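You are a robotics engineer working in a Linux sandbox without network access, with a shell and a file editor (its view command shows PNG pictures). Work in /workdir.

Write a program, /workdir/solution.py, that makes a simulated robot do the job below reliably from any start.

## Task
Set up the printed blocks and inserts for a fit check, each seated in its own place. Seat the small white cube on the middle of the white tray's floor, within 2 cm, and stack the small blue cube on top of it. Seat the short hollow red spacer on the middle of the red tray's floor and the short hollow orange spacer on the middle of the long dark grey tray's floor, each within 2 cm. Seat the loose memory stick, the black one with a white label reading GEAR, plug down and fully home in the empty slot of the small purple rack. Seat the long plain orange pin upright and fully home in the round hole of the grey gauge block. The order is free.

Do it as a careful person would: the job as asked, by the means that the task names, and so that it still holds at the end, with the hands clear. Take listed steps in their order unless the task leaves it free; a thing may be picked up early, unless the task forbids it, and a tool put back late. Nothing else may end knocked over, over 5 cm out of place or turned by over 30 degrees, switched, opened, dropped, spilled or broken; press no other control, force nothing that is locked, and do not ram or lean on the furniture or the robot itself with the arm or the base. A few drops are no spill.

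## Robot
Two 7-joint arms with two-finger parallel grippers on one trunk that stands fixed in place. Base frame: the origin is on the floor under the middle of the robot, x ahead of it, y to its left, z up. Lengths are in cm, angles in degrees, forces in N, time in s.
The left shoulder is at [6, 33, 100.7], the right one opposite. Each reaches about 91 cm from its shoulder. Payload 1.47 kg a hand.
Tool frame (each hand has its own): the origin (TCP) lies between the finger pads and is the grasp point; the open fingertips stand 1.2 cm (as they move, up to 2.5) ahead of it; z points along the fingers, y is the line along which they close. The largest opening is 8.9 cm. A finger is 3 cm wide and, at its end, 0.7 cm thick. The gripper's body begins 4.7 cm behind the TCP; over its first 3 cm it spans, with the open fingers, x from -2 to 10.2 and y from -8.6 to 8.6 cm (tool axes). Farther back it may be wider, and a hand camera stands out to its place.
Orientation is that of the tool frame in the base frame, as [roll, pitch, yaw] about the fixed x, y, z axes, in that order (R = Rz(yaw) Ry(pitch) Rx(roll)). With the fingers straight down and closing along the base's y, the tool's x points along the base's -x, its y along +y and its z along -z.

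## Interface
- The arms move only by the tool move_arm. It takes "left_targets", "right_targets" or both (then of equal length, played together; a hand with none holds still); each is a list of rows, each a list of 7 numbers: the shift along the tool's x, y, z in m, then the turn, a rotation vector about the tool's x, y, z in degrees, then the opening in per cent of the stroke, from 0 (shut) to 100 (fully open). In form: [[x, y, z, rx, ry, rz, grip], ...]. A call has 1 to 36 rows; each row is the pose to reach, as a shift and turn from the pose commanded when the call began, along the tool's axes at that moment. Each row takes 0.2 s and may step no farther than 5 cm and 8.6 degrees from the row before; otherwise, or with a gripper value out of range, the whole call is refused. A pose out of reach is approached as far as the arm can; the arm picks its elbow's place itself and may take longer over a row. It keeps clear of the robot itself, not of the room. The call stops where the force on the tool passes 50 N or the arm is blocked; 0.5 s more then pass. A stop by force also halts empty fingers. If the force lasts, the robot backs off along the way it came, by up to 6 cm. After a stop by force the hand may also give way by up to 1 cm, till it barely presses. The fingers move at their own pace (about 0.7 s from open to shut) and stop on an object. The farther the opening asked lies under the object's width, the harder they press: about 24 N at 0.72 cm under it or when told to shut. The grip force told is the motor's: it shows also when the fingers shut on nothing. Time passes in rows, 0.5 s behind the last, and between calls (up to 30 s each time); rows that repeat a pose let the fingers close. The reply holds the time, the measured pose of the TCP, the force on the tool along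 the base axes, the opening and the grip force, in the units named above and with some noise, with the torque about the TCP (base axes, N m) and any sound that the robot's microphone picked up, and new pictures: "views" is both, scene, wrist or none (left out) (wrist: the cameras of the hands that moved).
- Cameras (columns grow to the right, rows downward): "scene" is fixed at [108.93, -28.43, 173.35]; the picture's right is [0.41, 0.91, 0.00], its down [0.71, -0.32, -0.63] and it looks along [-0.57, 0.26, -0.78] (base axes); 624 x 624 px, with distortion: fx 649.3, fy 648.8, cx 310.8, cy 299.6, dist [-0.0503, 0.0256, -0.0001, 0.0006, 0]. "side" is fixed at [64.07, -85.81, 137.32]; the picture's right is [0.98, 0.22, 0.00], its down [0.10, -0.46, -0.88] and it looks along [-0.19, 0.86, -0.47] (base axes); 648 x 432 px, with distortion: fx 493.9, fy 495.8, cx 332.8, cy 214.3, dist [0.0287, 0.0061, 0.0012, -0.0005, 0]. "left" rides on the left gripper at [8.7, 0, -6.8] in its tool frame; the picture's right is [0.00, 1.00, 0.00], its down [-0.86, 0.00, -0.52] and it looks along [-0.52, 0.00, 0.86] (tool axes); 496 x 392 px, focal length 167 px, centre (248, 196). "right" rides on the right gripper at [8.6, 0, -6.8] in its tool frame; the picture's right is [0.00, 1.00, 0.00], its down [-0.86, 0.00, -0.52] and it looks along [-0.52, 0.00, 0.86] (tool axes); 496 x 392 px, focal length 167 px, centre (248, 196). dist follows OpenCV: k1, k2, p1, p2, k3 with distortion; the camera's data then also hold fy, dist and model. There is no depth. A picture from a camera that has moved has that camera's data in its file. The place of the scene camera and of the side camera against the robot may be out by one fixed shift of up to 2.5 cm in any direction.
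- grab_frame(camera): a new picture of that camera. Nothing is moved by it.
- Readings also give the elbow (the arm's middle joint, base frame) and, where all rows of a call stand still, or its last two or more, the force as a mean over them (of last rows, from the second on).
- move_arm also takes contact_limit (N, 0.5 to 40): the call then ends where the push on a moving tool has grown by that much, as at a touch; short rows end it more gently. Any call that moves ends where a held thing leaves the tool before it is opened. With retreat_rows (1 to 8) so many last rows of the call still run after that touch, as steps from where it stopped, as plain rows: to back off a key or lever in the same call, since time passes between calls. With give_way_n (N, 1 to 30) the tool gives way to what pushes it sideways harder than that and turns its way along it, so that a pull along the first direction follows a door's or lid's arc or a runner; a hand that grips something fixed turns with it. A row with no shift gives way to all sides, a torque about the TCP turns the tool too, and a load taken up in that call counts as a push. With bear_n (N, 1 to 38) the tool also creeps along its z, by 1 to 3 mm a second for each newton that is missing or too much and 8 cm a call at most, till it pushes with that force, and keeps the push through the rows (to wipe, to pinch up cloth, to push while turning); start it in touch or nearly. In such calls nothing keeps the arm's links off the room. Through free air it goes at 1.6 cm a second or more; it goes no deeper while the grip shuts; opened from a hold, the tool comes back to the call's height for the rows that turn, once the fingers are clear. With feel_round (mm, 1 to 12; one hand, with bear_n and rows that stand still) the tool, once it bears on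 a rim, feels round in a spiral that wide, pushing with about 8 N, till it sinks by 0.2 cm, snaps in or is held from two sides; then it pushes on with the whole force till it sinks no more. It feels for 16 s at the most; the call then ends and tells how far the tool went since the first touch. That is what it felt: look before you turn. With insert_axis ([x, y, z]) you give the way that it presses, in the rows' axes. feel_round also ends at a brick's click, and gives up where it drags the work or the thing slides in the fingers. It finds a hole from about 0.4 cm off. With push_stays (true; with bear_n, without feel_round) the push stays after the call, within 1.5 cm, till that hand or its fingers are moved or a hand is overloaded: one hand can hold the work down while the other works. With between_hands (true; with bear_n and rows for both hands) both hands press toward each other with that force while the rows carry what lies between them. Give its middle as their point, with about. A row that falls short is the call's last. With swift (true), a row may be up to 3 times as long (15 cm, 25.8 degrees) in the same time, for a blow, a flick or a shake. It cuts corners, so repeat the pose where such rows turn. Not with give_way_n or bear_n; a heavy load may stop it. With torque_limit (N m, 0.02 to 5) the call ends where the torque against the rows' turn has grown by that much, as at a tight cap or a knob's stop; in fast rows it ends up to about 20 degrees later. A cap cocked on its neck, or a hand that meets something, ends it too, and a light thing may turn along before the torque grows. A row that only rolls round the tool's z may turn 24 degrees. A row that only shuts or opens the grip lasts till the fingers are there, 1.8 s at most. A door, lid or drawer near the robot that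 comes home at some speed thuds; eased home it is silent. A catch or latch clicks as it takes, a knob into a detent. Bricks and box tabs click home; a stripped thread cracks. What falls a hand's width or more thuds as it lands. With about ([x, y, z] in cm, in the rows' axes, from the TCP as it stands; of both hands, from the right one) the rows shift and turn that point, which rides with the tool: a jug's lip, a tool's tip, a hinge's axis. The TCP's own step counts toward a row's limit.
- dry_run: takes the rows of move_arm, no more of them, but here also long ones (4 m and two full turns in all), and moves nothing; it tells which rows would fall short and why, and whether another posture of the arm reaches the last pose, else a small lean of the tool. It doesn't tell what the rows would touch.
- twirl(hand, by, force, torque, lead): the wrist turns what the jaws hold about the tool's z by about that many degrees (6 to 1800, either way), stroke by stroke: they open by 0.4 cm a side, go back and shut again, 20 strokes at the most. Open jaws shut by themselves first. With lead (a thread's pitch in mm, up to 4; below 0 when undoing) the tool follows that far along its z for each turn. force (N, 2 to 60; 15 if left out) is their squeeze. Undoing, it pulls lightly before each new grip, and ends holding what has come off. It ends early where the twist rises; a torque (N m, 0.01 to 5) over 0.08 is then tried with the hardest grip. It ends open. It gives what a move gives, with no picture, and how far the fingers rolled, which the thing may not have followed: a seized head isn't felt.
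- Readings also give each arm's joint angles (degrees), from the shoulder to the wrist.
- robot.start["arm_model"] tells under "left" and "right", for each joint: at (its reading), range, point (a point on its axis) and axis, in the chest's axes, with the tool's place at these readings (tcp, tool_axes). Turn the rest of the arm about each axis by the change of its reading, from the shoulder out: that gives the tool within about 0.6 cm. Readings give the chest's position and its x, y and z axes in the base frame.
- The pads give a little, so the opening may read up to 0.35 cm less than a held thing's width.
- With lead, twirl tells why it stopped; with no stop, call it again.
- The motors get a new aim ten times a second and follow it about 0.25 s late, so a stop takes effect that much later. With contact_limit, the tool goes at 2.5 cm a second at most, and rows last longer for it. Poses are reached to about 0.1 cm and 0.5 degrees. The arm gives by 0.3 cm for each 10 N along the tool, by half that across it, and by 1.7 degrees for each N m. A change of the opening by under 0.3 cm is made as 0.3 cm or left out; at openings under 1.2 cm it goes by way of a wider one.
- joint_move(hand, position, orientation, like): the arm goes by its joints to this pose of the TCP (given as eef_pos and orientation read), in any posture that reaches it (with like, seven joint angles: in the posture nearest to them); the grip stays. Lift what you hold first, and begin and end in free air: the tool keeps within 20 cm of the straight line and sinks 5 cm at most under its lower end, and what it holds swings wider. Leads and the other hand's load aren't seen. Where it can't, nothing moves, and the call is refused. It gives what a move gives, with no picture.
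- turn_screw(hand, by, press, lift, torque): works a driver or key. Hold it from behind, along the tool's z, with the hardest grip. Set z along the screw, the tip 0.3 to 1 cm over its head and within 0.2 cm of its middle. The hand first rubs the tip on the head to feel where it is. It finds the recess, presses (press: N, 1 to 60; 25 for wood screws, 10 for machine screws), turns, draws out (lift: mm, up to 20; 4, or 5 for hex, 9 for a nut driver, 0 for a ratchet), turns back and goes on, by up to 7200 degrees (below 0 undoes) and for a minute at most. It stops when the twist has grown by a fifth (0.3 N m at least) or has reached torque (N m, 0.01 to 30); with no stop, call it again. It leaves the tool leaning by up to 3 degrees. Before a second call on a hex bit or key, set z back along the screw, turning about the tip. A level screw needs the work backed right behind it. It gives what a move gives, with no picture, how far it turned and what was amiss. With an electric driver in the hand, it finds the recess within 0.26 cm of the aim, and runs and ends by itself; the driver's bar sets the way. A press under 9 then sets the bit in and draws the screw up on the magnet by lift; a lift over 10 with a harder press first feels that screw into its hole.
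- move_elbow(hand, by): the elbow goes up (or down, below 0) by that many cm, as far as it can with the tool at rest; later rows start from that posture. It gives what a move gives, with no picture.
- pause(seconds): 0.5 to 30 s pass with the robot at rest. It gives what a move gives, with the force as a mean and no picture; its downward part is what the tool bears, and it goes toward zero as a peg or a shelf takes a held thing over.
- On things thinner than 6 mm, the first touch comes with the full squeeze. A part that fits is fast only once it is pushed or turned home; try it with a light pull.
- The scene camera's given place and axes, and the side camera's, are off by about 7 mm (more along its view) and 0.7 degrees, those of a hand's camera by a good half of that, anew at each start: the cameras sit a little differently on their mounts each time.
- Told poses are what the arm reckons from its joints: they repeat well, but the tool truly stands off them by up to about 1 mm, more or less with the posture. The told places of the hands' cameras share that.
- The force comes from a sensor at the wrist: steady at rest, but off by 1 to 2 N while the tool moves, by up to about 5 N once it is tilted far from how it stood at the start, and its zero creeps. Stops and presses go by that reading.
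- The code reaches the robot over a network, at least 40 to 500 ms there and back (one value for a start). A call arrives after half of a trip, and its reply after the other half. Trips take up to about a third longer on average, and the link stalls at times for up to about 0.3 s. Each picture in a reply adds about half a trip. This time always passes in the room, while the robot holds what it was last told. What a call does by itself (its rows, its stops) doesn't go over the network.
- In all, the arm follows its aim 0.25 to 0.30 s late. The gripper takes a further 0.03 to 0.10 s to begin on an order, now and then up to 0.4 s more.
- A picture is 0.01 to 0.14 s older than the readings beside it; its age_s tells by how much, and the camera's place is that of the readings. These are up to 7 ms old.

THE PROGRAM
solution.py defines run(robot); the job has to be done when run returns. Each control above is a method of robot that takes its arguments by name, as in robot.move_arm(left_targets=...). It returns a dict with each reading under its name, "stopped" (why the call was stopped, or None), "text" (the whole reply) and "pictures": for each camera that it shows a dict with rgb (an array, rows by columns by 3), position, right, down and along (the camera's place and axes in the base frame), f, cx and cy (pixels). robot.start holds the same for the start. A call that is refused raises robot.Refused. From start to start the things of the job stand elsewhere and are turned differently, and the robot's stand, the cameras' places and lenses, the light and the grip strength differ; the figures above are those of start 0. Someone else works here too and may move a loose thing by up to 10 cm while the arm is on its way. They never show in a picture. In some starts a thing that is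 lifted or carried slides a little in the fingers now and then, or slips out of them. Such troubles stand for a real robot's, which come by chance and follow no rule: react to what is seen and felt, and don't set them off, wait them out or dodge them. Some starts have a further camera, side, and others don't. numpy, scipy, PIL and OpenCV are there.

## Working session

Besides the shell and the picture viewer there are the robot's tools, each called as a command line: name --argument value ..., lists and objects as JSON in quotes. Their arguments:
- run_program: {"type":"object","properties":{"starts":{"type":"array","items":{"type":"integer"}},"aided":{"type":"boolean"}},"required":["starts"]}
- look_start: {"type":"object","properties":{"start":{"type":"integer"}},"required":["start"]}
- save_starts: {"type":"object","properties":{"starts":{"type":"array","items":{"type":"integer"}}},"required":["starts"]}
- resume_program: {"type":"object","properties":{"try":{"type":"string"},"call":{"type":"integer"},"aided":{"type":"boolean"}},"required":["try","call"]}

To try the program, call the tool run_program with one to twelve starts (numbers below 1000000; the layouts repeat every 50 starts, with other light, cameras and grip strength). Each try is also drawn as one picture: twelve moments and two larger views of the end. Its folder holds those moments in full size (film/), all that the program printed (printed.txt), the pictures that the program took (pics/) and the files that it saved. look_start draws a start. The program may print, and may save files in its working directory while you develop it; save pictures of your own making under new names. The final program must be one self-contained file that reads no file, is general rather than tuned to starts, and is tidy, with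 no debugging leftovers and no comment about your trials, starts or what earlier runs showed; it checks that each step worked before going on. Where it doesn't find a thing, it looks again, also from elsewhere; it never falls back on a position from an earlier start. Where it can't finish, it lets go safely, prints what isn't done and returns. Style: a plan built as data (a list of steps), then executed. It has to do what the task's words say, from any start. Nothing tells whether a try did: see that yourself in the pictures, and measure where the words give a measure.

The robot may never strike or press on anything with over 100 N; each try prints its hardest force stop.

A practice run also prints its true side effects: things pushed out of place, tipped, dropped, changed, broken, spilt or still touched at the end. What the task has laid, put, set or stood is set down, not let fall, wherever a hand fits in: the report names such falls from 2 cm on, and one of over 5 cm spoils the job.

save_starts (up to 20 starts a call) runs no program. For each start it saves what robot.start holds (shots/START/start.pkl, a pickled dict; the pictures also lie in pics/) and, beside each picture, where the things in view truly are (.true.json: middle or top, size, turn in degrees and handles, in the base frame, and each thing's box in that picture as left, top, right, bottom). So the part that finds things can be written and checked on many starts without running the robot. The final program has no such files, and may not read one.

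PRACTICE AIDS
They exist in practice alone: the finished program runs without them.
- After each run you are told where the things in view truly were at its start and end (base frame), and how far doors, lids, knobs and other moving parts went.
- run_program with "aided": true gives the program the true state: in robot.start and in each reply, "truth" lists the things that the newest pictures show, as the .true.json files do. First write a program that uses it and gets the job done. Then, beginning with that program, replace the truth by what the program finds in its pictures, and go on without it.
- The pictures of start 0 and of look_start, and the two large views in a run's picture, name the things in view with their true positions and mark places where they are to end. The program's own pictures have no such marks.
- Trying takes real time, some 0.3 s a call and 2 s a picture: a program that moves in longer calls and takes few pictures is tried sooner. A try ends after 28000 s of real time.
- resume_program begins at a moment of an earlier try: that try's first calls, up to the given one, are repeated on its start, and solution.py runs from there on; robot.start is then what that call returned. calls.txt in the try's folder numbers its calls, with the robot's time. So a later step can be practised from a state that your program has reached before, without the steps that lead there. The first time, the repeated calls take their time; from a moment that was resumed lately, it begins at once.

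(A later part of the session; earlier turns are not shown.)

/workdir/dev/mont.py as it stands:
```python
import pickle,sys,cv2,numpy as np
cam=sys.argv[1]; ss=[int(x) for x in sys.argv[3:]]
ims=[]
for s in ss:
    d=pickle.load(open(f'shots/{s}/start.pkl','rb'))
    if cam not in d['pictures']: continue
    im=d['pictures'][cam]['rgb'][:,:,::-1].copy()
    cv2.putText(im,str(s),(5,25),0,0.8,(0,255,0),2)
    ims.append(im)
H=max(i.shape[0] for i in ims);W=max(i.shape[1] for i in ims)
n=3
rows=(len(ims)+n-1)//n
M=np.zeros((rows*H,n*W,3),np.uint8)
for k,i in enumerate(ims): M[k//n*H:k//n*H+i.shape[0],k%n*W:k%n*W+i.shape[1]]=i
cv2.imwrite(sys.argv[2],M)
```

View /workdir/dev/m1.png

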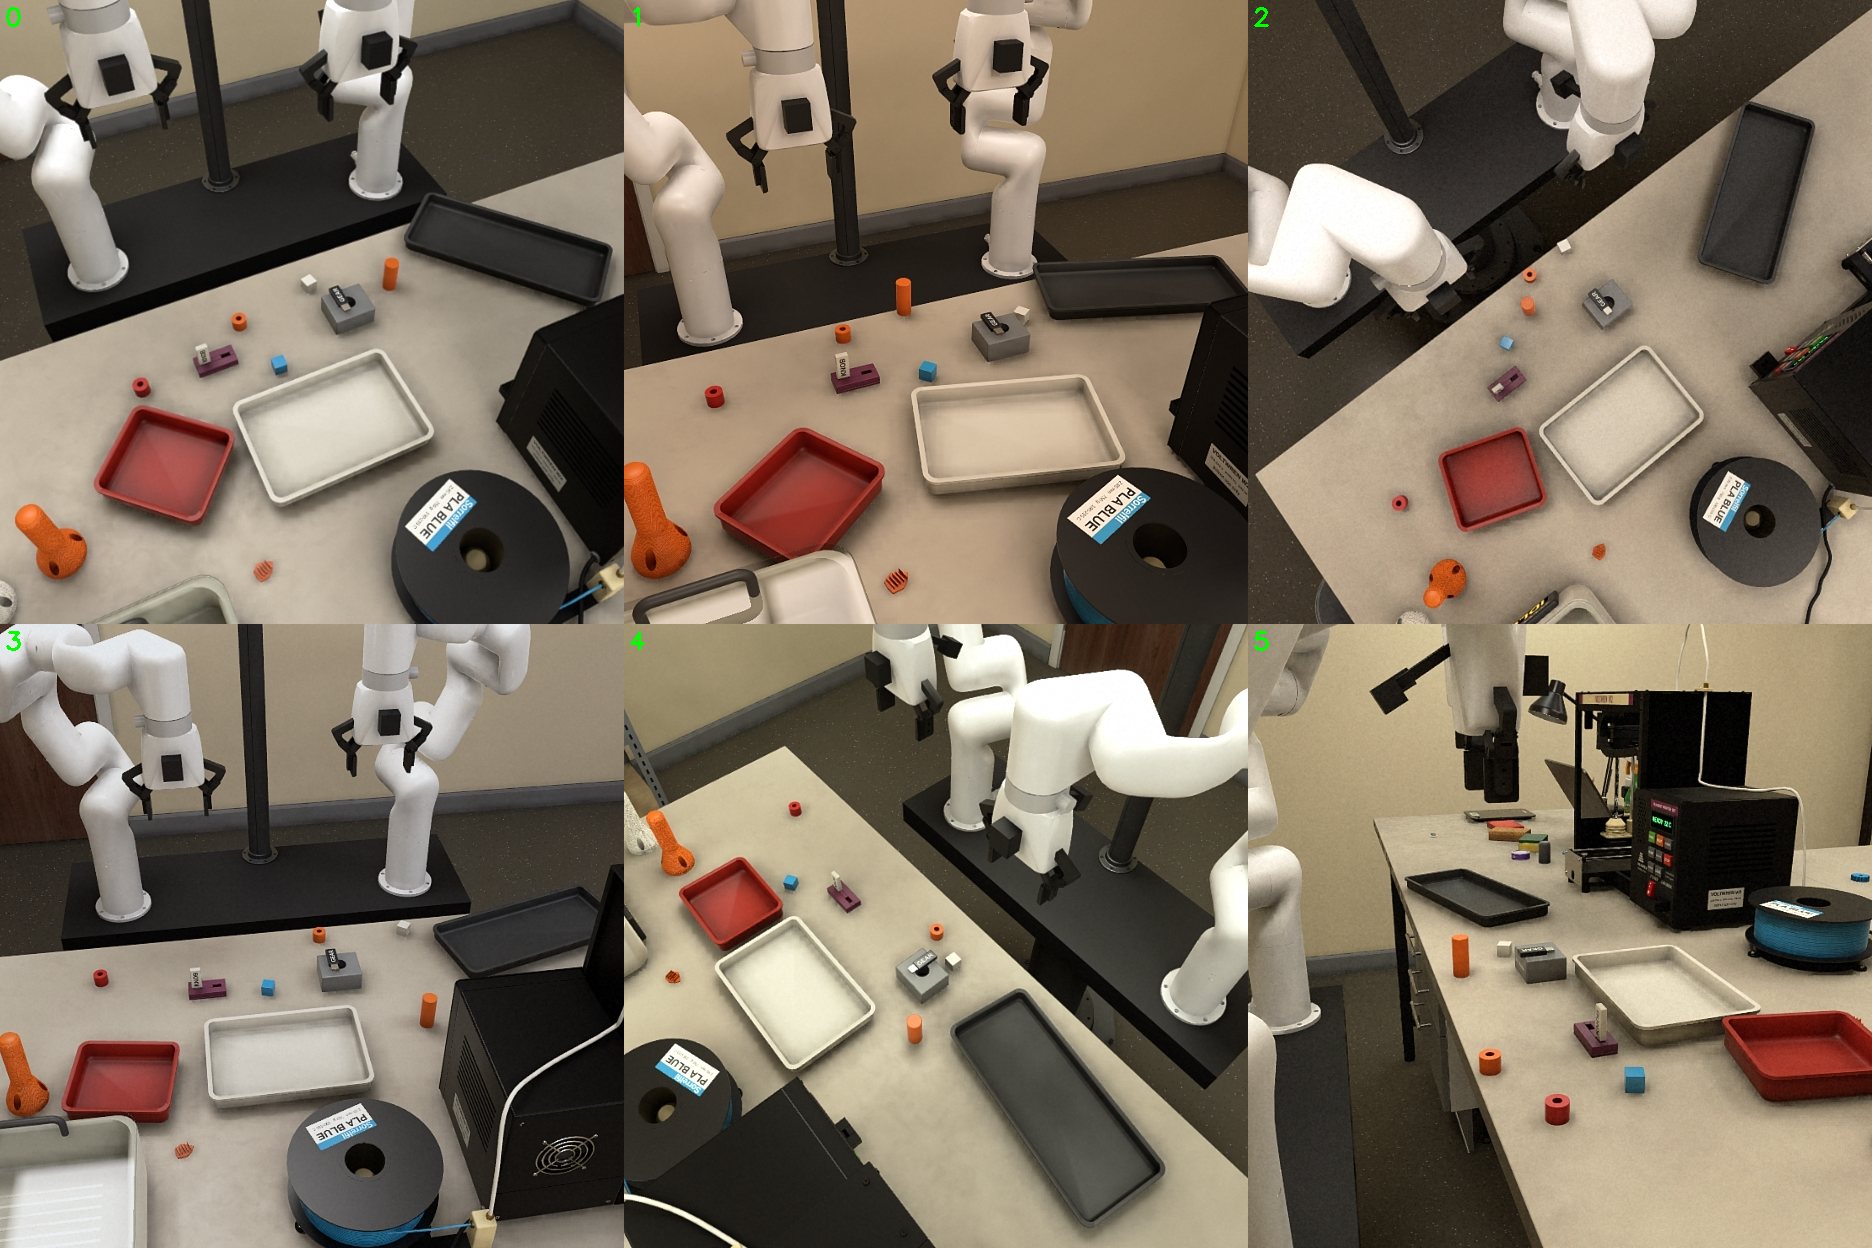

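View /workdir/dev/m2.png

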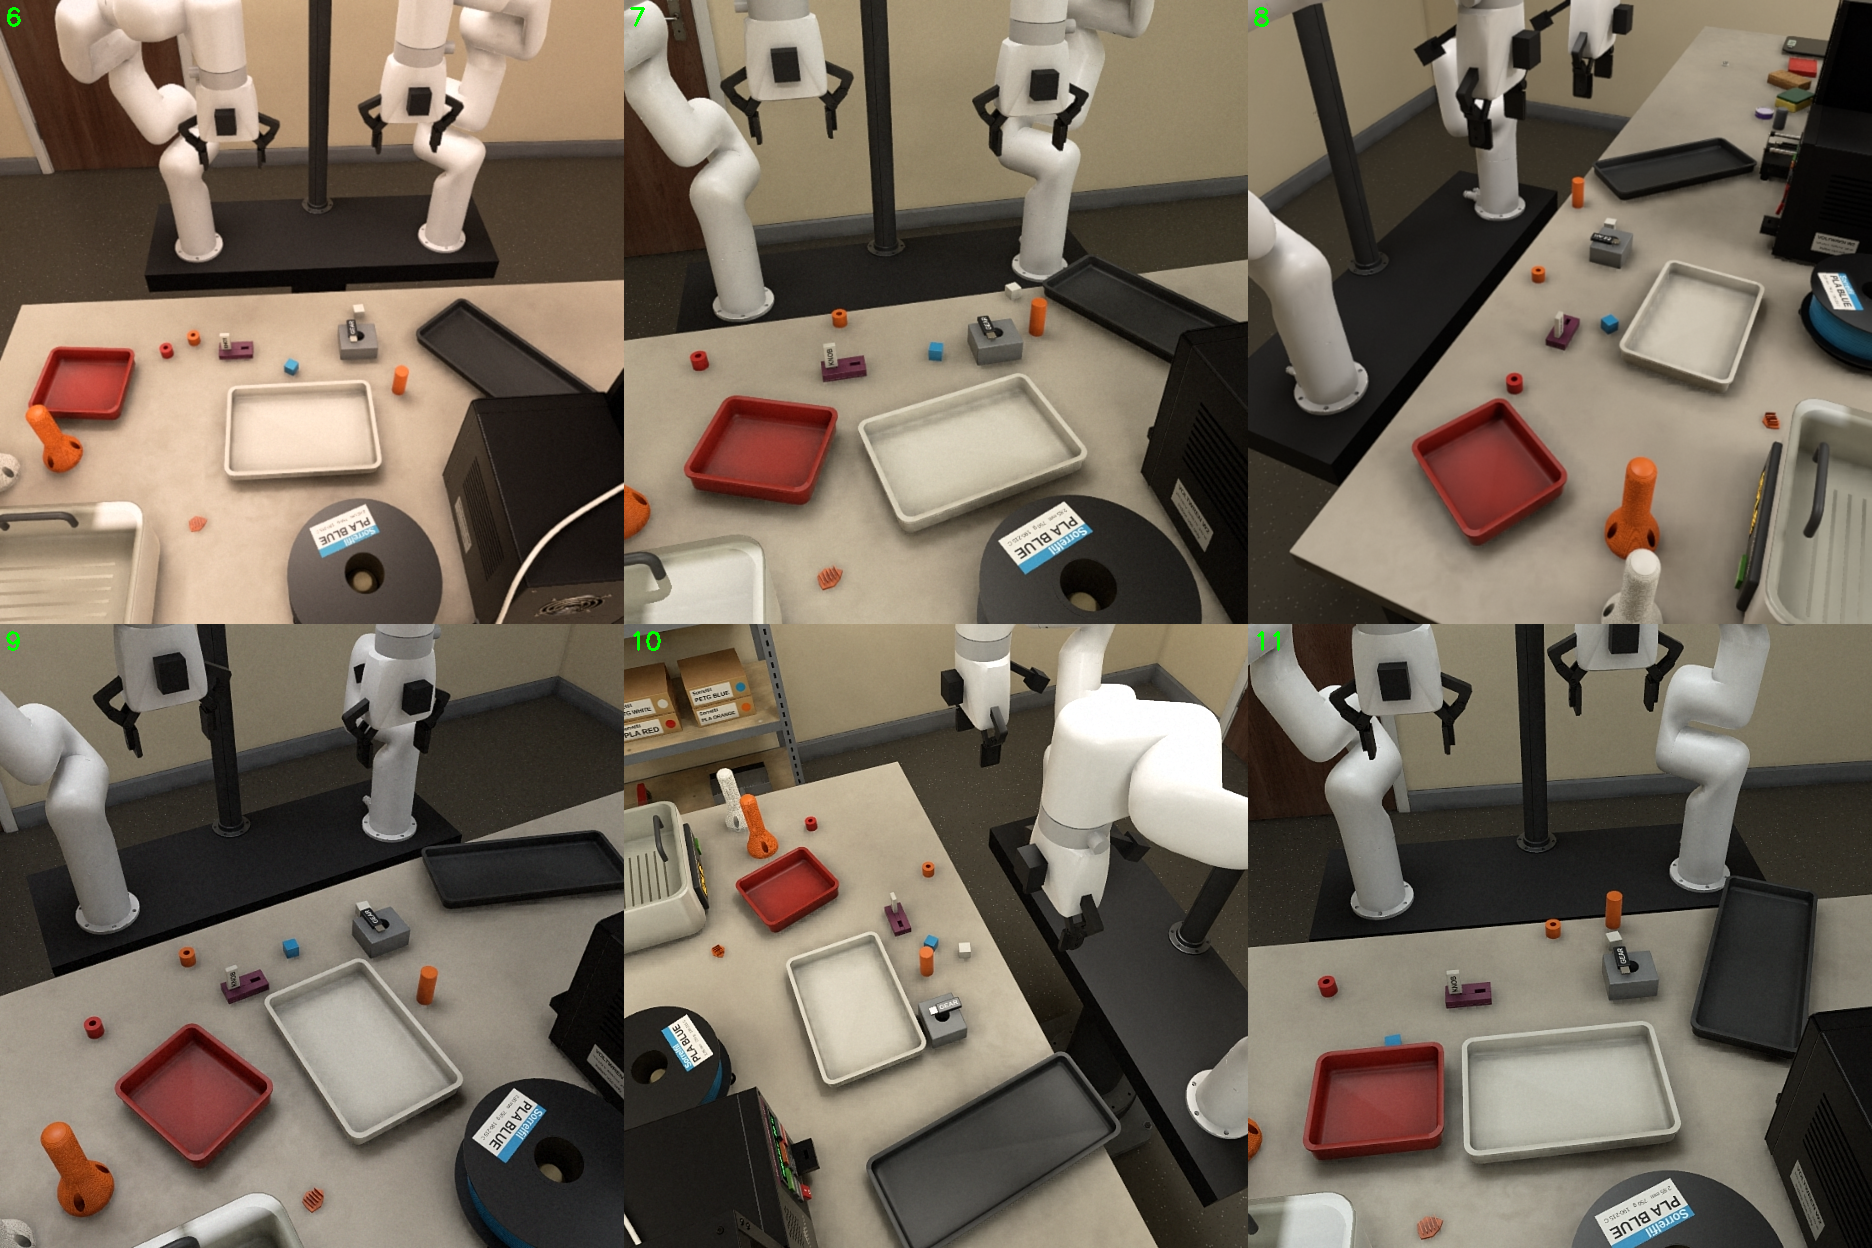

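```bash
cd /workdir; cat > dev/sum2.py <<'E'
import pickle,json,glob,sys,os
import numpy as np
for s in sorted(int(x) for x in os.listdir('shots')):
    if not (int(sys.argv[1])<=s<=int(sys.argv[2])): continue
    d=pickle.load(open(f'shots/{s}/start.pkl','rb'))
    th=json.load(open(f'shots/{s}/pics/000_scene.true.json'))['things']
    print(s,'S' if 'side' in d['pictures'] else '-',d['pictures']['scene']['position'].round(),' | '.join(f"{t['name'].split()[-1][:4]} {t.get('centre',t.get('top'))[0]:.0f},{t.get('centre',t.get('top'))[1]:.0f} {t.get('yaw',0):.0f}" for t in th[:12]))
E
python3 dev/sum2.py 10 19; python3 dev/mont.py left dev/m3.png 0 1 2 3 4 5 6 7 8
```

```text
10 S [ 66.  49. 176.] cube 41,-4 -17 | tray 63,0 92 | cube 46,-7 43 | spac 59,-45 175 | tray 67,-28 -161 | spac 40,-24 67 | tray 50,30 -171 | stic 49,7 -90 | slot 50,-13 -90 | pin 49,-3 -55 | bore 50,8 -90 | gaug 50,8 -90
11 S [116. -11. 160.] cube 42,7 -170 | tray 68,-4 -90 | cube 58,-25 -83 | spac 46,-35 163 | tray 67,-26 -90 | spac 38,-2 -92 | tray 48,28 154 | stic 49,7 -90 | slot 50,-13 -90 | pin 37,8 116 | bore 50,8 -90 | stic 50,-17 -90
12 S [ 70.  -5. 207.] cube 42,15 98 | tray 73,-4 -90 | cube 62,-19 110 | spac 56,-32 -15 | tray 60,-43 -83 | spac 49,-13 123 | tray 55,48 -153 | stic 54,7 -90 | slot 55,-13 -90 | pin 67,12 -46 | bore 55,8 -90 | gaug 55,8 -90
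13 S [153.  28. 193.] cube 44,13 88 | tray 71,7 66 | cube 61,-12 130 | spac 54,-24 -147 | tray 76,-24 89 | spac 49,6 -149 | tray 57,45 -74 | stic 54,12 -90 | slot 55,-8 -90 | pin 51,21 -82 | bore 55,13 -90 | stic 55,-12 -90
14 S [123. -12. 208.] cube 38,12 -26 | tray 68,1 106 | cube 57,-21 -10 | spac 44,-40 67 | tray 57,-35 90 | spac 39,-19 43 | tray 50,36 -28 | stic 49,7 -90 | slot 50,-13 -90 | pin 38,7 -167 | bore 50,8 -90 | stic 50,-17 -90
15 S [139. -36. 195.] cube 40,9 -133 | tray 68,2 -90 | cube 52,2 -26 | spac 45,-20 -157 | tray 55,-36 99 | spac 38,2 63 | tray 59,49 -106 | stic 49,12 -90 | slot 50,-8 -90 | pin 40,16 -64 | bore 50,13 -90 | gaug 50,13 -90
16 S [106. -17. 178.] cube 47,21 -151 | tray 68,2 -90 | cube 52,1 -39 | spac 55,-38 171 | tray 69,-21 163 | spac 40,2 -95 | tray 44,47 73 | stic 49,12 -90 | slot 50,-8 -90 | pin 59,17 -154 | bore 50,13 -90 | stic 50,-12 -90
17 S [ 45.  65. 181.] cube 39,8 113 | tray 64,-3 97 | cube 48,-9 -96 | spac 44,-21 -40 | tray 57,-33 -99 | spac 41,-7 11 | tray 48,43 172 | stic 49,7 -90 | slot 50,-13 -90 | pin 44,14 5 | bore 50,8 -90 | stic 50,-17 -90
18 S [ 52.  81. 152.] cube 34,20 5 | tray 62,6 -93 | cube 50,-12 90 | spac 46,-44 -5 | tray 57,-24 177 | spac 37,6 70 | tray 52,38 -20 | stic 44,7 -90 | slot 45,-13 -90 | pin 37,-6 151 | bore 45,8 -90 | gaug 45,8 -90
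19 S [ 70. -67. 168.] cube 41,14 110 | tray 73,-1 82 | cube 46,8 86 | spac 61,-41 170 | tray 73,-27 139 | spac 42,-17 -40 | tray 65,42 -56 | stic 54,7 -90 | slot 55,-13 -90 | pin 55,-4 134 | bore 55,8 -90 | gaug 55,8 -90
```

View /workdir/dev/m3.png

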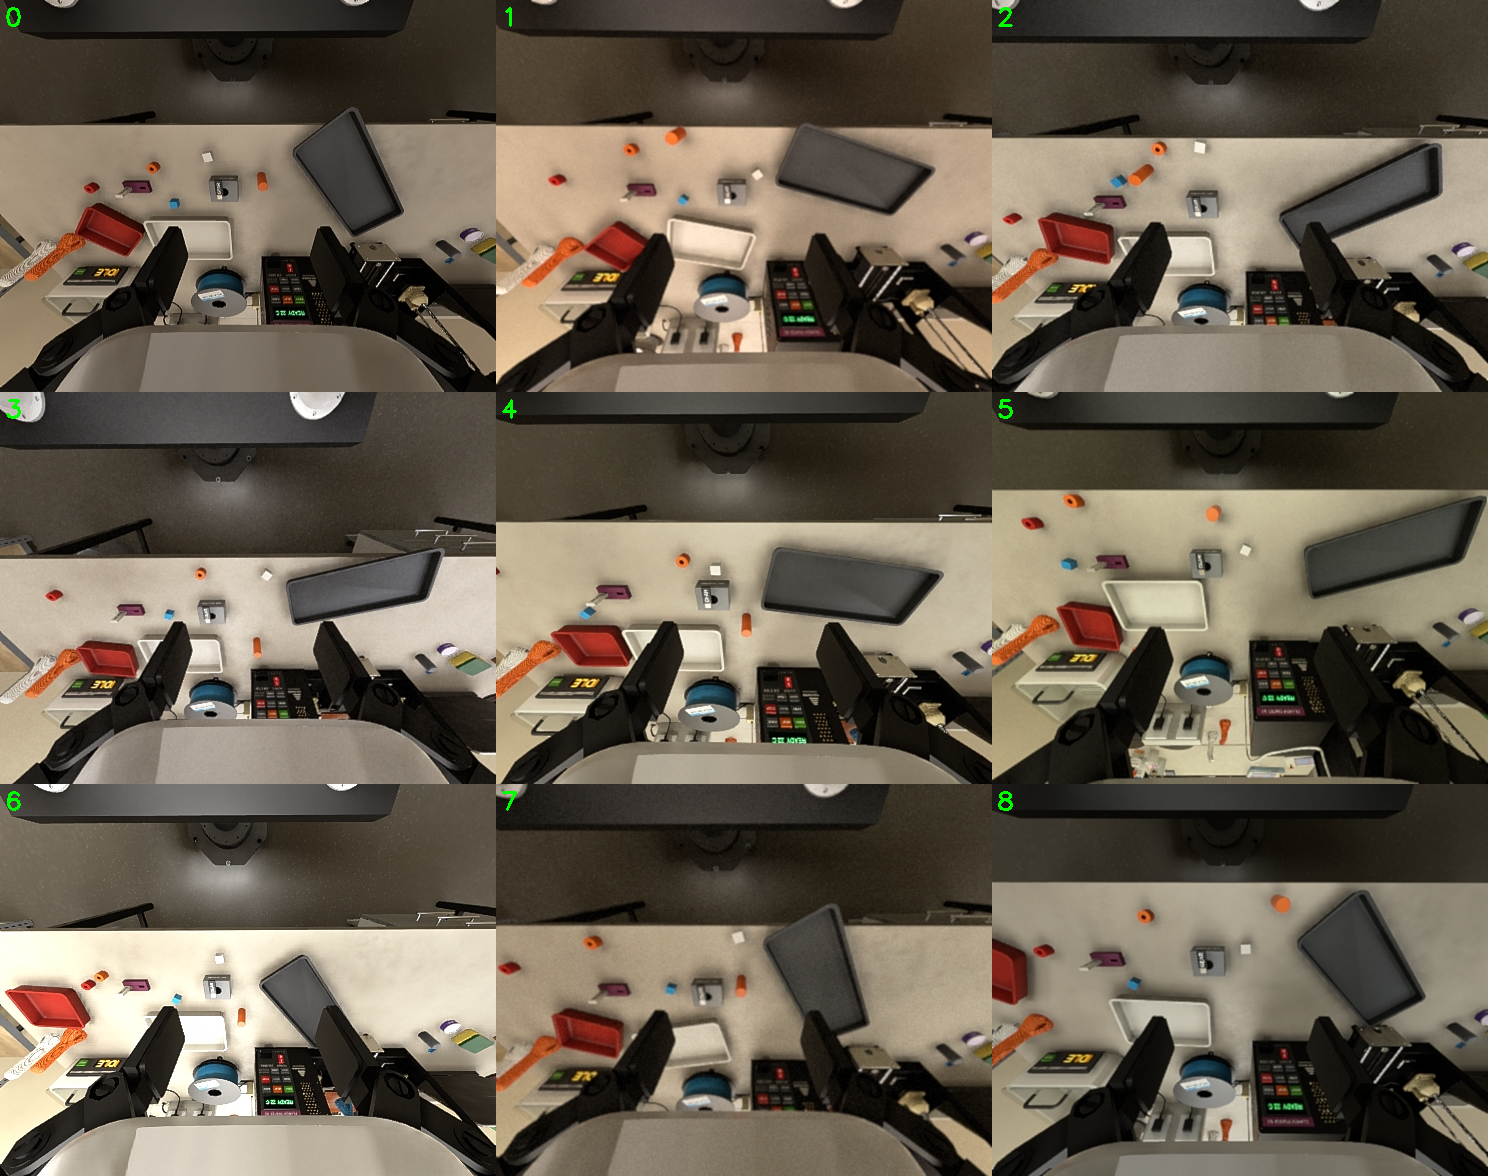

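```bash
cd /workdir; cat > dev/crops.py <<'E'
import pickle,json,cv2,numpy as np
from scipy.spatial.transform import Rotation as Ro
rows=[]
for nm in ['bore gauge','stick rack']:
  ims=[]
  for s in range(20):
    d=pickle.load(open(f'shots/{s}/start.pkl','rb'))
    for cam in ['scene','side']:
        if cam not in d['pictures']: continue
        th=json.load(open(f'shots/{s}/pics/000_{cam}.true.json'))['things']
        for t in th:
            if t['name']==nm and 'box' in t:
                l,tp,r,b=t['box']; cx,cy=(l+r)//2,(tp+b)//2-5
                im=d['pictures'][cam]['rgb'][max(cy-40,0):cy+40,max(cx-40,0):cx+40,::-1]
                ims.append((r-l,cv2.resize(im,(320,320),interpolation=cv2.INTER_CUBIC)))
  ims.sort(key=lambda a:-a[0])
  ims=[i for _,i in ims[:10]]
  rows+= [np.hstack(ims[:5]),np.hstack(ims[5:])]
cv2.imwrite('dev/c1.png',np.vstack(rows))
for s in range(20):
    d=pickle.load(open(f'shots/{s}/start.pkl','rb'))
    o=[]
    for h in ['left','right']:
        R=Ro.from_euler('xyz',d[h+'_orientation'],degrees=True).as_matrix()
        p=d['pictures'][h]
        o.append(f"{(R.T@(p['position']-d[h+'_eef_pos'])).round(2)} {(R.T@p['along']).round(3)} {p['f']} {p['cx']} {p['cy']}")
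    print(s,*o)
E
python3 dev/crops.py
```

```text
0 [ 8.61 -0.03 -6.72] [-0.517  0.     0.856] 166.8 248.0 196.0 [ 8.73 -0.05 -6.77] [-0.516  0.001  0.856] 166.8 248.0 196.0
1 [ 8.65 -0.08 -6.7 ] [-0.516 -0.001  0.856] 166.8 248.0 196.0 [ 8.75  0.04 -6.76] [-0.516 -0.001  0.857] 166.8 248.0 196.0
2 [ 8.71  0.04 -6.7 ] [-0.515 -0.001  0.857] 166.8 248.0 196.0 [ 8.57  0.06 -6.78] [-0.515  0.     0.857] 166.8 248.0 196.0
3 [ 8.7  -0.06 -6.74] [-0.518 -0.     0.856] 166.8 248.0 196.0 [ 8.7   0.06 -6.77] [-0.519 -0.001  0.855] 166.8 248.0 196.0
4 [ 8.71 -0.01 -6.72] [-0.517 -0.001  0.856] 166.8 248.0 196.0 [ 8.66  0.06 -6.79] [-0.516 -0.002  0.857] 166.8 248.0 196.0
5 [ 8.7  -0.   -6.72] [-0.516  0.001  0.857] 166.8 248.0 196.0 [ 8.6   0.03 -6.77] [-0.516  0.001  0.857] 166.8 248.0 196.0
6 [ 8.6  -0.01 -6.74] [-0.518 -0.001  0.856] 166.8 248.0 196.0 [ 8.7  -0.01 -6.77] [-0.518 -0.001  0.855] 166.8 248.0 196.0
7 [ 8.69 -0.03 -6.7 ] [-0.517  0.     0.856] 166.8 248.0 196.0 [ 8.69  0.07 -6.79] [-0.516 -0.001  0.856] 166.8 248.0 196.0
8 [ 8.67 -0.09 -6.72] [-0.517 -0.001  0.856] 166.8 248.0 196.0 [ 8.73  0.04 -6.78] [-0.519 -0.001  0.855] 166.8 248.0 196.0
9 [ 8.69 -0.06 -6.7 ] [-0.516 -0.001  0.856] 166.8 248.0 196.0 [ 8.72  0.08 -6.75] [-0.516 -0.001  0.857] 166.8 248.0 196.0
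10 [ 8.75  0.01 -6.69] [-0.517  0.     0.856] 166.8 248.0 196.0 [ 8.59  0.04 -6.76] [-0.516 -0.     0.857] 166.8 248.0 196.0
11 [ 8.69  0.03 -6.75] [-0.518 -0.001  0.856] 166.8 248.0 196.0 [ 8.58 -0.   -6.77] [-0.518 -0.     0.855] 166.8 248.0 196.0
12 [ 8.64 -0.03 -6.75] [-0.518 -0.     0.856] 166.8 248.0 196.0 [ 8.7  -0.01 -6.77] [-0.517 -0.     0.856] 166.8 248.0 196.0
13 [ 8.56  0.01 -6.74] [-0.518  0.001  0.855] 166.8 248.0 196.0 [ 8.7  -0.03 -6.78] [-0.517  0.001  0.856] 166.8 248.0 196.0
14 [ 8.59  0.05 -6.72] [-0.517  0.     0.856] 166.8 248.0 196.0 [ 8.63 -0.07 -6.79] [-0.518  0.001  0.856] 166.8 248.0 196.0
15 [ 8.65 -0.03 -6.73] [-0.517  0.     0.856] 166.8 248.0 196.0 [ 8.72  0.01 -6.77] [-0.517 -0.     0.856] 166.8 248.0 196.0
16 [ 8.67  0.04 -6.74] [-0.519 -0.001  0.855] 166.8 248.0 196.0 [ 8.61 -0.06 -6.78] [-0.519 -0.001  0.855] 166.8 248.0 196.0
17 [ 8.58  0.02 -6.68] [-0.518 -0.     0.855] 166.8 248.0 196.0 [ 8.64 -0.09 -6.78] [-0.516 -0.     0.856] 166.8 248.0 196.0
18 [ 8.6   0.04 -6.71] [-0.518 -0.     0.856] 166.8 248.0 196.0 [ 8.65 -0.1  -6.75] [-0.518  0.001  0.856] 166.8 248.0 196.0
19 [ 8.64  0.07 -6.71] [-0.518 -0.     0.855] 166.8 248.0 196.0 [ 8.6  -0.07 -6.78] [-0.518  0.001  0.855] 166.8 248.0 196.0
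```

View /workdir/dev/c1.png

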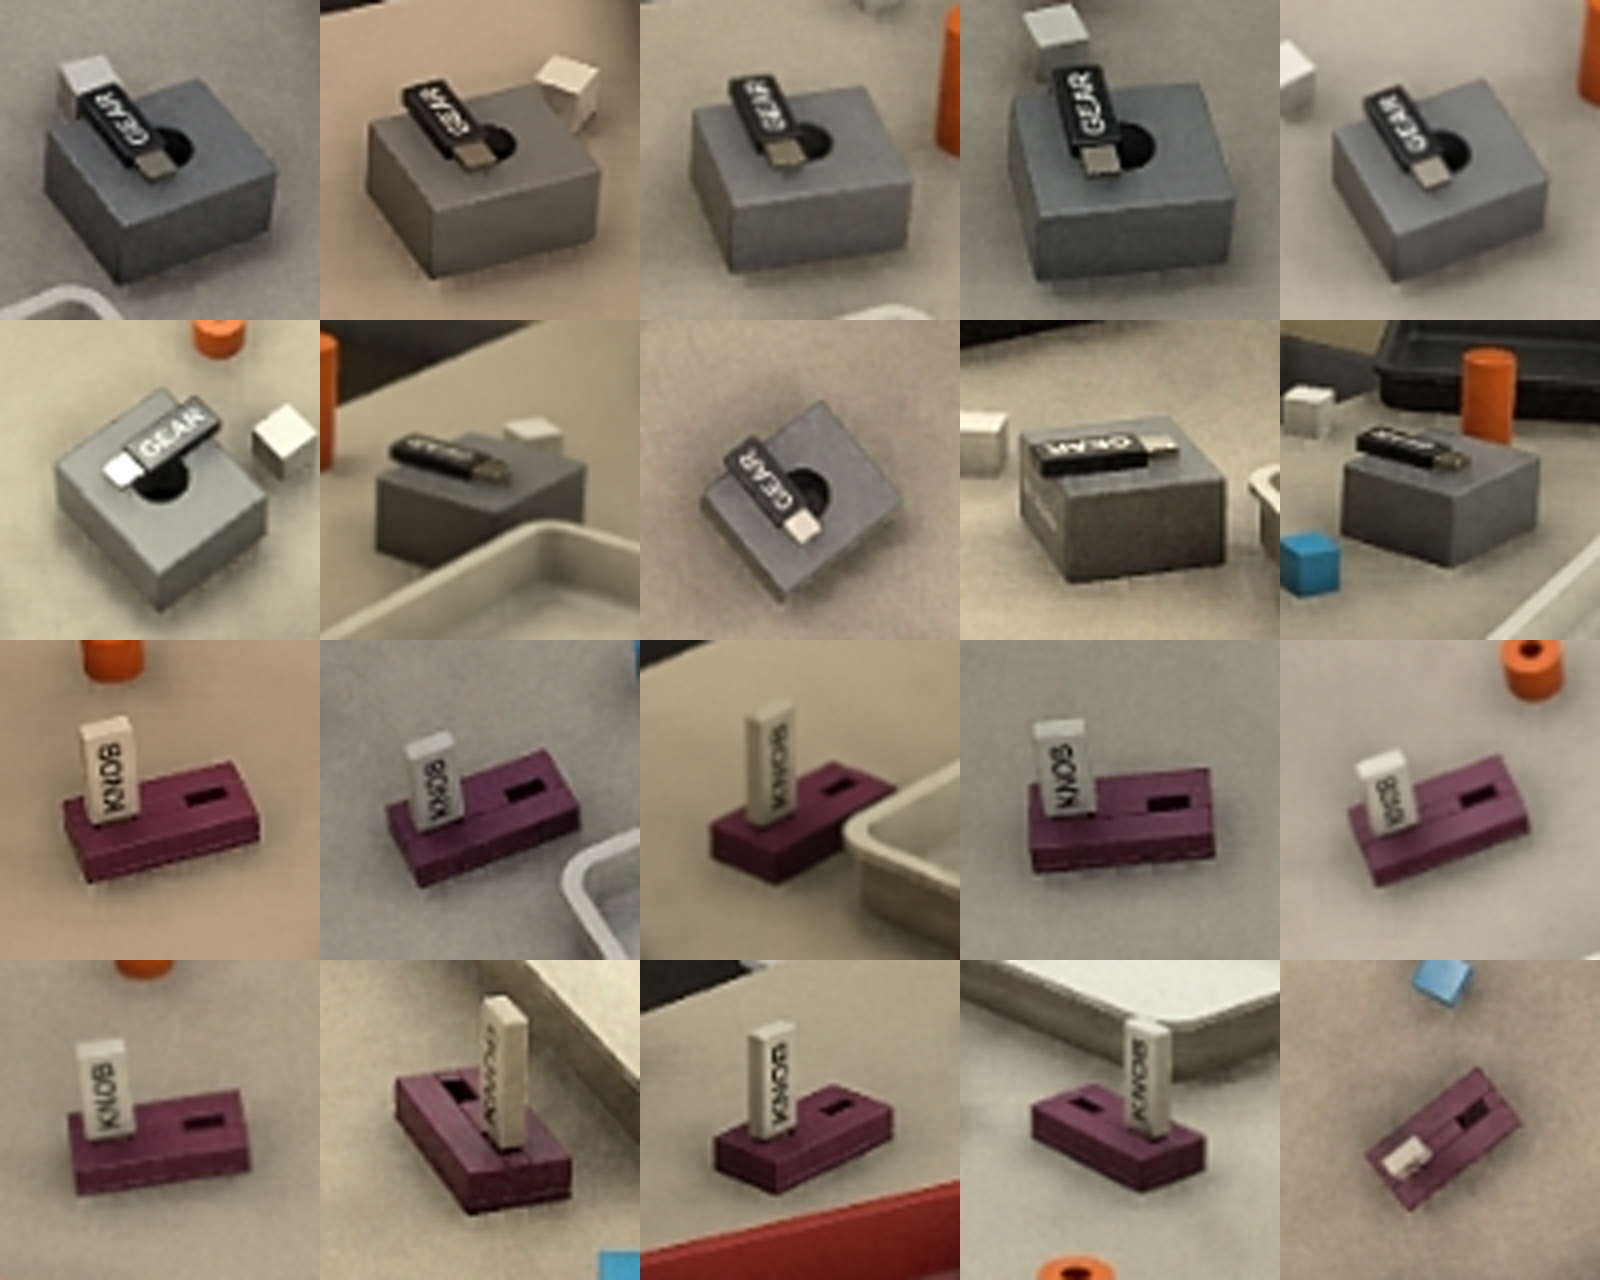

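```bash
cd /workdir; cat > solution.py <<'E'
import os, sys, pickle, time
import numpy as np
from scipy.spatial.transform import Rotation as Ro

def tool_R(heading, lean):
    h=np.array([np.cos(np.radians(heading)),np.sin(np.radians(heading)),0]); Z=np.array([0,0,1.])
    c,s=np.cos(np.radians(lean)),np.sin(np.radians(lean))
    z=s*h-c*Z; x=c*h+s*Z
    return np.column_stack([x,np.cross(z,x),z])

class Arm:
    def __init__(s,robot,hand,log):
        s.r=robot; s.h=hand; s.last=robot.start; s.head=180 if hand=='right' else -180; s.lean=0; s.grip=100; s.log=log
    def pose(s):
        return np.array(s.last[s.h+'_eef_pos']), Ro.from_euler('xyz',s.last[s.h+'_orientation'],degrees=True).as_matrix()
    def go(s,p,head=None,lean=None,grip=None,views=None,**kw):
        head=s.head if head is None else head; lean=s.lean if lean is None else lean
        if grip is not None: s.grip=grip
        p0,R0=s.pose(); p=np.array(p,float)
        n=int(max(1,np.ceil(np.linalg.norm(p-p0)/3.0),np.ceil(np.hypot(head-s.head,lean-s.lean)/7.5)))
        rows=[]
        for k in range(1,n+1):
            t=k/n
            R=tool_R(s.head+(head-s.head)*t,s.lean+(lean-s.lean)*t)
            rows.append([*(R0.T@(p-p0)*t/100),*Ro.from_matrix(R0.T@R).as_rotvec(degrees=True),s.grip])
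        if views: kw['views']=views
        t0=time.time()
        s.last=s.r.move_arm(**{s.h+'_targets':[[float(v) for v in r] for r in rows]},**kw)
        s.head,s.lean=head,lean
        q,R=s.pose()
        print(s.h,'go',p,head,lean,'err',(q-p).round(2),Ro.from_matrix(tool_R(head,lean).T@R).as_rotvec(degrees=True).round(2),'stop',s.last['stopped'],'w',s.last[s.h+'_grip_width'],'j',s.last[s.h+'_joint angles'],'t',s.last['time'],round(time.time()-t0,1))
        s.log.append(s.last)
        return s.last

def run(robot):
    print(os.getcwd(), os.listdir('.'), os.path.exists('/workdir/dev'), [m for m in dir(robot) if not m.startswith('_')])
    log=[robot.start]
    T=robot.start['truth']
    print(T if not isinstance(T,list) else T[:3])
    L=Arm(robot,'left',log); R=Arm(robot,'right',log)
    L.go([35,40,122]); R.last=L.last
    r=R.go([45,-20,118],head=90)
    print(r['text']); print([k for k in r])
    R.go([48,-20,118],head=0,lean=30,views='both')
    R.go([48,0,115],views='both')
    R.go([48,2,101],views='both')
    R.go([48,2,101],grip=50,views='both')
    R.go([48,2,101],grip=25,views='both')
    r=R.go([48,2,101],grip=0,views='both')
    print(r['text'])
    R.go([48,2,101],grip=100)
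    R.go([46,-18.3,101],views='both')
    R.go([46,-18.3,105],head=12,lean=0,views='both')
    R.go([46,-18.3,105],head=102,lean=0,views='both')
    R.go([46,-18.3,110],head=10,lean=30)
    p0,R0=R.pose()
    d=robot.dry_run(right_targets=[[*map(float,R0.T@np.array([0.1*k,0.05*k,-0.03*k])),0,0,0,100] for k in range(1,6)])
    print(d)
    g=robot.grab_frame(camera='right'); print({k:v for k,v in g.items() if k not in('pictures','truth')})
    pickle.dump(log,open('log.pkl','wb'))
E
```

```text
(no output)
```

run_program --starts '[0]' --aided true

```text
start 0: the program ran to its end; ended at 34 s after 15 calls; force stops 0; side effects: none; picture: runs/002_start0/film.png
truly, at the start (base frame, cm): printed test cube middle [41.7, -0.3, 91.0], turned 11.0 degrees; finished parts tray top [68.0, -8.5, 90.3], turned -90.0 degrees; printed test cube middle [55.0, -11.3, 91.0], turned 88.0 degrees; printed spacer middle [50.1, -31.9, 91.0], turned 135.0 degrees; scrap tray top [64.4, -31.9, 90.3], turned -132.0 degrees; printed spacer middle [44.5, -14.0, 91.0], turned -17.0 degrees; small prints tray top [48.9, 35.3, 90.3], turned -140.0 degrees; memory stick middle [49.1, 2.0, 93.9], turned -90.0 degrees; left rack slot top [50.0, -18.3, 90.4], turned -90.0 degrees; printed test pin middle [47.2, 12.4, 93.0], turned -103.0 degrees; gauge bore top [50.0, 3.0, 90.5], turned -90.0 degrees; bore gauge middle [50.0, 3.0, 91.7], turned -90.0 degrees; memory stick middle [50.0, -21.7, 93.0], turned -90.0 degrees; stick rack middle [50.0, -20.0, 90.7], turned -90.0 degrees; small prints tray middle [48.9, 35.3, 91.2], turned -140.0 degrees; printer purge button middle [76.9, 16.5, 105.2], slid to -0.0 (shut 0.0, open 0.2)
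truly, at the end (base frame, cm): printed test cube middle [41.7, -0.3, 91.0], turned 11.0 degrees; finished parts tray top [68.0, -8.5, 90.3], turned -90.0 degrees; printed test cube middle [55.0, -11.3, 91.0], turned 88.0 degrees; printed spacer middle [50.1, -31.9, 91.0], turned 135.0 degrees; scrap tray top [64.4, -31.9, 90.3], turned -132.0 degrees; printed spacer middle [44.5, -14.0, 91.0], turned -17.0 degrees; small prints tray top [48.9, 35.3, 90.3], turned -140.0 degrees; memory stick middle [49.1, 2.0, 93.9], turned -90.0 degrees; left rack slot top [50.0, -18.3, 90.4], turned -90.0 degrees; printed test pin middle [47.2, 12.4, 93.0], turned -103.0 degrees; gauge bore top [50.0, 3.0, 90.5], turned -90.0 degrees; memory stick middle [50.0, -21.7, 93.0], turned -90.0 degrees; stick rack middle [50.0, -20.0, 90.7], turned -90.0 degrees; bore gauge middle [50.0, 3.0, 91.7], turned -90.0 degrees; scrap tray middle [64.4, -31.9, 91.7], turned -132.0 degrees; finished parts tray middle [68.0, -8.5, 91.5], turned -90.0 degrees
truly, parts that move: printer purge button slides from 0 (shut) to 2 (open) mm: -0 at the start, -0 to -0 on the way, -0 at the end; printer stop button slides from 0 (shut) to 2 (open) mm: -0 at the start, -0 to -0 on the way, -0 at the end
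 110. ] 10 30 err [ 0.   -0.09  0.03] [-0.15 -0.1  -0.09] stop None w 8.88 j [23.1, -32.2, -0.3, 135.8, -9.0, 47.5, 17.1] t 33.5 3.3
{'stopped': None, 'text': 'right hand would fall short: row 4, 5 (row 4: the arm is stretched; short by 6.1 cm and 0.0 degrees; no clear posture reaches the last pose from here)', 'right hand would fall short': 'row 4, 5 (row 4: the arm is stretched; short by 6.1 cm and 0.0 degrees; no clear posture reaches the last pose from here)', 'truth': [{'name': 'printed test cube', 'centre': [41.7, -0.3, 91.0], 'size': [2.0, 2.0, 2.0], 'yaw': 11.0, 'tilt': 0, 'foot_top_z': [90.0, 92.0]}, {'name': 'finished parts tray', 'top': [68.0, -8.5, 90.3], 'size': [22.4, 14.4], 'yaw': -90.0}, {'name': 'printed test cube', 'centre': [55.0, -11.3, 91.0], 'size': [2.0, 2.0, 2.0], 'yaw': 88.0, 'tilt': 0, 'foot_top_z': [90.0, 92.0]}, {'name': 'printed spacer', 'centre': [50.1, -31.9, 91.0], 'size': [2.4, 2.4, 2.0], 'yaw': 135.0, 'tilt': 0, 'foot_top_z': [90.0, 92.0]}, {'name': 'scrap tray', 'top': [64.4, -31.9, 90.3], 'size': [13.4, 11.4], 'yaw': -132.0}, {'name': 'printed spacer', 'centre': [44.5, -14.0, 91.0], 'size': [2.4, 2.4, 2.0], 'yaw': -17.0, 'tilt': 0, 'foot_top_z': [90.0, 92.0]}, {'name': 'small prints tray', 'top': [48.9, 35.3, 90.3], 'size': [32.4, 12.4], 'yaw': -140.0}, {'name': 'memory stick', 'centre': [49.1, 2.0, 93.9], 'size': [1.8, 0.8, 5.2], 'yaw': -90.0, 'tilt': 90, 'foot_top_z': [93.5, 94.3]}, {'name': 'left rack slot', 'top': [50.0, -18.3, 90.4], 'size': [1.5, 0.7], 'yaw': -90.0}, {'name': 'printed test pin', 'centre': [47.2, 12.4, 93.0], 'size': [2.4, 2.4, 6.0], 'yaw': -103.0, 'tilt': 0, 'foot_top_z': [90.0, 96.0]}, {'name': 'gauge bore', 'top': [50.0, 3.0, 90.5], 'size': [2.5, 2.5], 'yaw': -90.0}, {'name': 'memory stick', 'centre': [50.0, -21.7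, 93.0], 'size': [1.8, 0.8, 5.2], 'yaw': -90.0, 'tilt': 0, 'foot_top_z': [90.4, 95.6]}, {'name': 'stick rack', 'centre': [50.0, -20.0, 90.7], 'size': [6.4, 3.2, 1.4], 'yaw': -90.0, 'tilt': 0, 'foot_top_z': [90.0, 91.4]}, {'name': 'bore gauge', 'centre': [50.0, 3.0, 91.7], 'size': [7.0, 6.0, 3.5], 'yaw': -90.0, 'tilt': 0, 'foot_top_z': [90.0, 93.5]}, {'name': 'scrap tray', 'centre': [64.4, -31.9, 91.7], 'size': [15.0, 13.0, 3.5], 'yaw': -132.0, 'tilt': 0, 'foot_top_z': [90.0, 93.5]}, {'name': 'finished parts tray', 'centre': [68.0, -8.5, 91.5], 'size': [24.0, 16.0, 3.0], 'yaw': -90.0, 'tilt': 0, 'foot_top_z': [90.0, 93.0]}], 'pictures': {}}
{'stopped': None, 'text': 'taken', 'taken': ''}
```

```bash
cd /workdir; ls -R runs/002_start0 | head -120; cut -c1-600 runs/002_start0/printed.txt; cat runs/002_start0/calls.txt | cut -c1-200
```

```text
runs/002_start0:
calls.txt
film
film.png
log.pkl
pics
printed.txt
solution.py

runs/002_start0/film:
00_0s.png
01_6s.png
02_10s.png
03_12s.png
04_14s.png
05_16s.png
06_18s.png
07_20s.png
08_24s.png
09_26s.png
10_30s.png
11_34s.png

runs/002_start0/pics:
000_left.json
000_left.png
000_right.json
000_right.png
000_scene.json
000_scene.png
000_side.json
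000_side.png
004_right.json
004_right.png
004_scene.json
004_scene.png
005_right.json
005_right.png
005_scene.json
005_scene.png
006_right.json
006_right.png
006_scene.json
006_scene.png
007_right.json
007_right.png
007_scene.json
007_scene.png
008_right.json
008_right.png
008_scene.json
008_scene.png
009_right.json
009_right.png
009_scene.json
009_scene.png
011_right.json
011_right.png
011_scene.json
011_scene.png
012_right.json
012_right.png
012_scene.json
012_scene.png
013_right.json
013_right.png
013_scene.json
013_scene.png
016_right.json
016_right.png
/workdir/runs/002_start0 ['.link', 'solution.py', 'printed.txt', 'pics'] True ['Refused', 'start']
[{'name': 'printed test cube', 'centre': [41.7, -0.3, 91.0], 'size': [2.0, 2.0, 2.0], 'yaw': 11.0, 'tilt': 0, 'foot_top_z': [90.0, 92.0]}, {'name': 'finished parts tray', 'top': [68.0, -8.5, 90.3], 'size': [22.4, 14.4], 'yaw': -90.0}, {'name': 'printed test cube', 'centre': [55.0, -11.3, 91.0], 'size': [2.0, 2.0, 2.0], 'yaw': 88.0, 'tilt': 0, 'foot_top_z': [90.0, 92.0]}]
left go [ 35.  40. 122.] -180 0 err [-0.02 -0.05  0.01] [0.1 0.  0.1] stop None w 8.88 j [38.5, -33.4, -29.1, 98.5, -16.5, 110.7, -172.5] t 3.0 2.1
right go [ 45. -20. 118.] 90 0 err [-0.02 -0.03  0.03] [-0.  -0.1  0. ] stop None w 8.88 j [49.3, -10.3, -26.4, 91.3, -4.7, 97.9, -67.4] t 6.2 1.9
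time: 6.2
left_eef_pos: [35.03, 40.0, 122.02]
left_orientation: [-180.0, 0.0, -180.0]
left_ft_force: [-0.1, 0.2, -0.3]
left_torque: [-0.03, -0.02, 0.02]
left_grip_width: 8.88
left_grasp_force: 0.0
left_joint angles: [38.4, -33.3, -29.1, 98.4, -16.6, 110.6, -172.6]
left_elbow: [-2.0, 42.61, 127.7]
right_eef_pos: [44.98, -20.03, 118.03]
right_orientation: [180.0, 0.1, 90.0]
right_ft_force: [-0.7, 0.6, -0.3]
right_torque: [-0.08, -0.12, 0.01]
right_grip_width: 8.88
right_grasp_force: 0.0
right_joint angles: [49.3, -10.3, -26.4, 91.3, -4.7, 97.9, -67.4]
right_elbow: [7.41, -35.01, 130.42]
right joints allow a turn about the tool's z of: [240.0, -110.0]
chest position: [0.01, -0.0, 100.71]
chest axes: [[1.0, 0.0, -0.0001], [0.0, 1.0, 0.0], [0.0001, 0.0, 1.0]]
['stopped', 'text', 'time', 'left_eef_pos', 'left_orientation', 'left_ft_force', 'left_torque', 'left_grip_width', 'left_grasp_force', 'left_joint angles', 'left_elbow', 'right_eef_pos', 'right_orientation', 'right_ft_force', 'right_torque', 'right_grip_width', 'right_grasp_force', 'right_joint angles', 'right_elbow', "right joints allow a turn about the tool's z of", 'chest position', 'chest axes', 'truth', 'pictures']
right go [ 48. -20. 118.] 0 30 err [ 0.02  0.06 -0.07] [ 0.15 -0.2   0.09] stop None w 8.88 j [29.9, -27.3, -5.6, 118.6, -16.1, 61.8, 28.6] t 9.7 4.0
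right go [ 48.   0. 115.] 0 30 err [0.   0.03 0.03] [-0.05  0.2  -0.09] stop None w 8.88 j [32.9, -5.9, 12.6, 102.5, -22.4, 63.1, 52.3] t 12.3 3.3
right go [ 48.   2. 101.] 0 30 err [-0.04 -0.02 -0.02] [-0.05  0.3  -0.09] stop None w 8.88 j [32.2, -0.6, 14.0, 118.8, -31.2, 44.3, 65.4] t 14.4 2.4
right go [ 48.   2. 101.] 0 30 err [-0.03 -0.03  0.03] [ 0.35 -0.4  -0.09] stop None w 4.48 j [32.1, -0.6, 13.9, 118.5, -29.9, 44.4, 64.3] t 16.4 2.4
right go [ 48.   2. 101.] 0 30 err [0.   0.04 0.05] [-0.15  0.1   0.26] stop None w 2.2 j [32.2, -0.4, 14.1, 118.3, -31.0, 44.8, 65.6] t 18.4 2.4
right go [ 48.   2. 101.] 0 30 err [ 0.05 -0.08 -0.06] [-0.15  0.1   0.26] stop None w 0.0 j [32.1, -0.4, 14.0, 118.5, -31.0, 44.5, 65.5] t 20.3 2.6
time: 20.3
left_eef_pos: [35.02, 40.0, 122.02]
left_orientation: [-180.0, 0.0, -180.0]
left_ft_force: [-0.4, 0.1, -0.5]
left_torque: [-0.02, -0.07, 0.0]
left_grip_width: 8.88
left_grasp_force: 0.0
left_joint angles: [38.4, -33.3, -29.1, 98.4, -16.6, 110.6, -172.6]
left_elbow: [-2.0, 42.61, 127.7]
right_eef_pos: [48.05, 1.92, 100.94]
right_orientation: [-180.0, -30.1, -0.3]
right_ft_force: [-0.3, 0.1, 0.4]
right_torque: [0.0, -0.01, 0.0]
right_grip_width: 0.0
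right_grasp_force: 20.0
right_joint angles: [32.1, -0.4, 14.0, 118.5, -31.0, 44.5, 65.5]
right_elbow: [9.49, -29.31, 129.99]
right joints allow a turn about the tool's z of: [110.0, -240.0]
chest position: [-0.0, -0.0, 100.71]
chest axes: [[1.0, 0.0, 0.0], [0.0, 1.0, 0.0], [0.0, 0.0, 1.0]]
right go [ 48.   2. 101.] 0 30 err [-0.04  0.07  0.  ] [ 0.15  0.   -0.26] stop None w 8.84 j [32.2, -0.5, 14.1, 118.6, -30.8, 44.3, 64.9] t 21.7 1.0
right go [ 46.  -18.3 101. ] 0 30 err [-0.04  0.01  0.03] [ 0.  0. -0.] stop None w 8.88 j [29.3, -28.2, -4.9, 146.5, -24.6, 36.2, 41.2] t 23.9 2.7
right go [ 46.  -18.3 105. ] 12 0 err [ 0.07 -0.05  0.05] [-0.  -0.   0.2] stop None w 8.88 j [37.6, -10.7, -15.9, 114.2, -3.0, 76.1, 10.9] t 26.0 2.8
right go [ 46.  -18.3 105. ] 102 0 err [-0.02  0.08 -0.03] [-0.1  0.  -0.3] stop None w 8.88 j [43.4, -11.2, -20.9, 114.5, -4.2, 76.0, -78.4] t 29.6 4.1
right go [ 46.  -18.3 110. ] 10 30 err [ 0.   -0.09  0.03] [-0.15 -0.1  -0.09] stop None w 8.88 j [23.1, -32.2, -0.3, 135.8, -9.0, 47.5, 17.1] t 33.5 3.3
{'stopped': None, 'text': 'right hand would fall short: row 4, 5 (row 4: the arm is stretched; short by 6.1 cm and 0.0 degrees; no clear posture reaches the last pose from here)', 'right hand would fall short': 'row 4, 5 (row 4: the arm is stretched; short by 6.1 cm and 0.0 degrees; no clear posture reaches the last pose from here)', 'truth': [{'name': 'printed test cube', 'centre': [41.7, -0.3, 91.0], 'size': [2.0, 2.0, 2.0], 'yaw': 11.0, 'tilt': 0, 'foot_top_z': [90.0, 92.0]}, {'name': 'finished parts tray', 'top': [68.0, -8.5, 90.3], 'size': [22.4, 14.4], 'yaw': -90.0}, {'name': 'printed te
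{'stopped': None, 'text': 'taken', 'taken': ''}
1 3.0 s move_arm
2 6.2 s move_arm
3 9.7 s move_arm
4 12.3 s move_arm
5 14.4 s move_arm
6 16.4 s move_arm
7 18.4 s move_arm
8 20.3 s move_arm
9 21.7 s move_arm
10 23.9 s move_arm
11 26.0 s move_arm
12 29.6 s move_arm
13 33.5 s move_arm
14 33.8 s dry_run
15 34.0 s grab_frame
```

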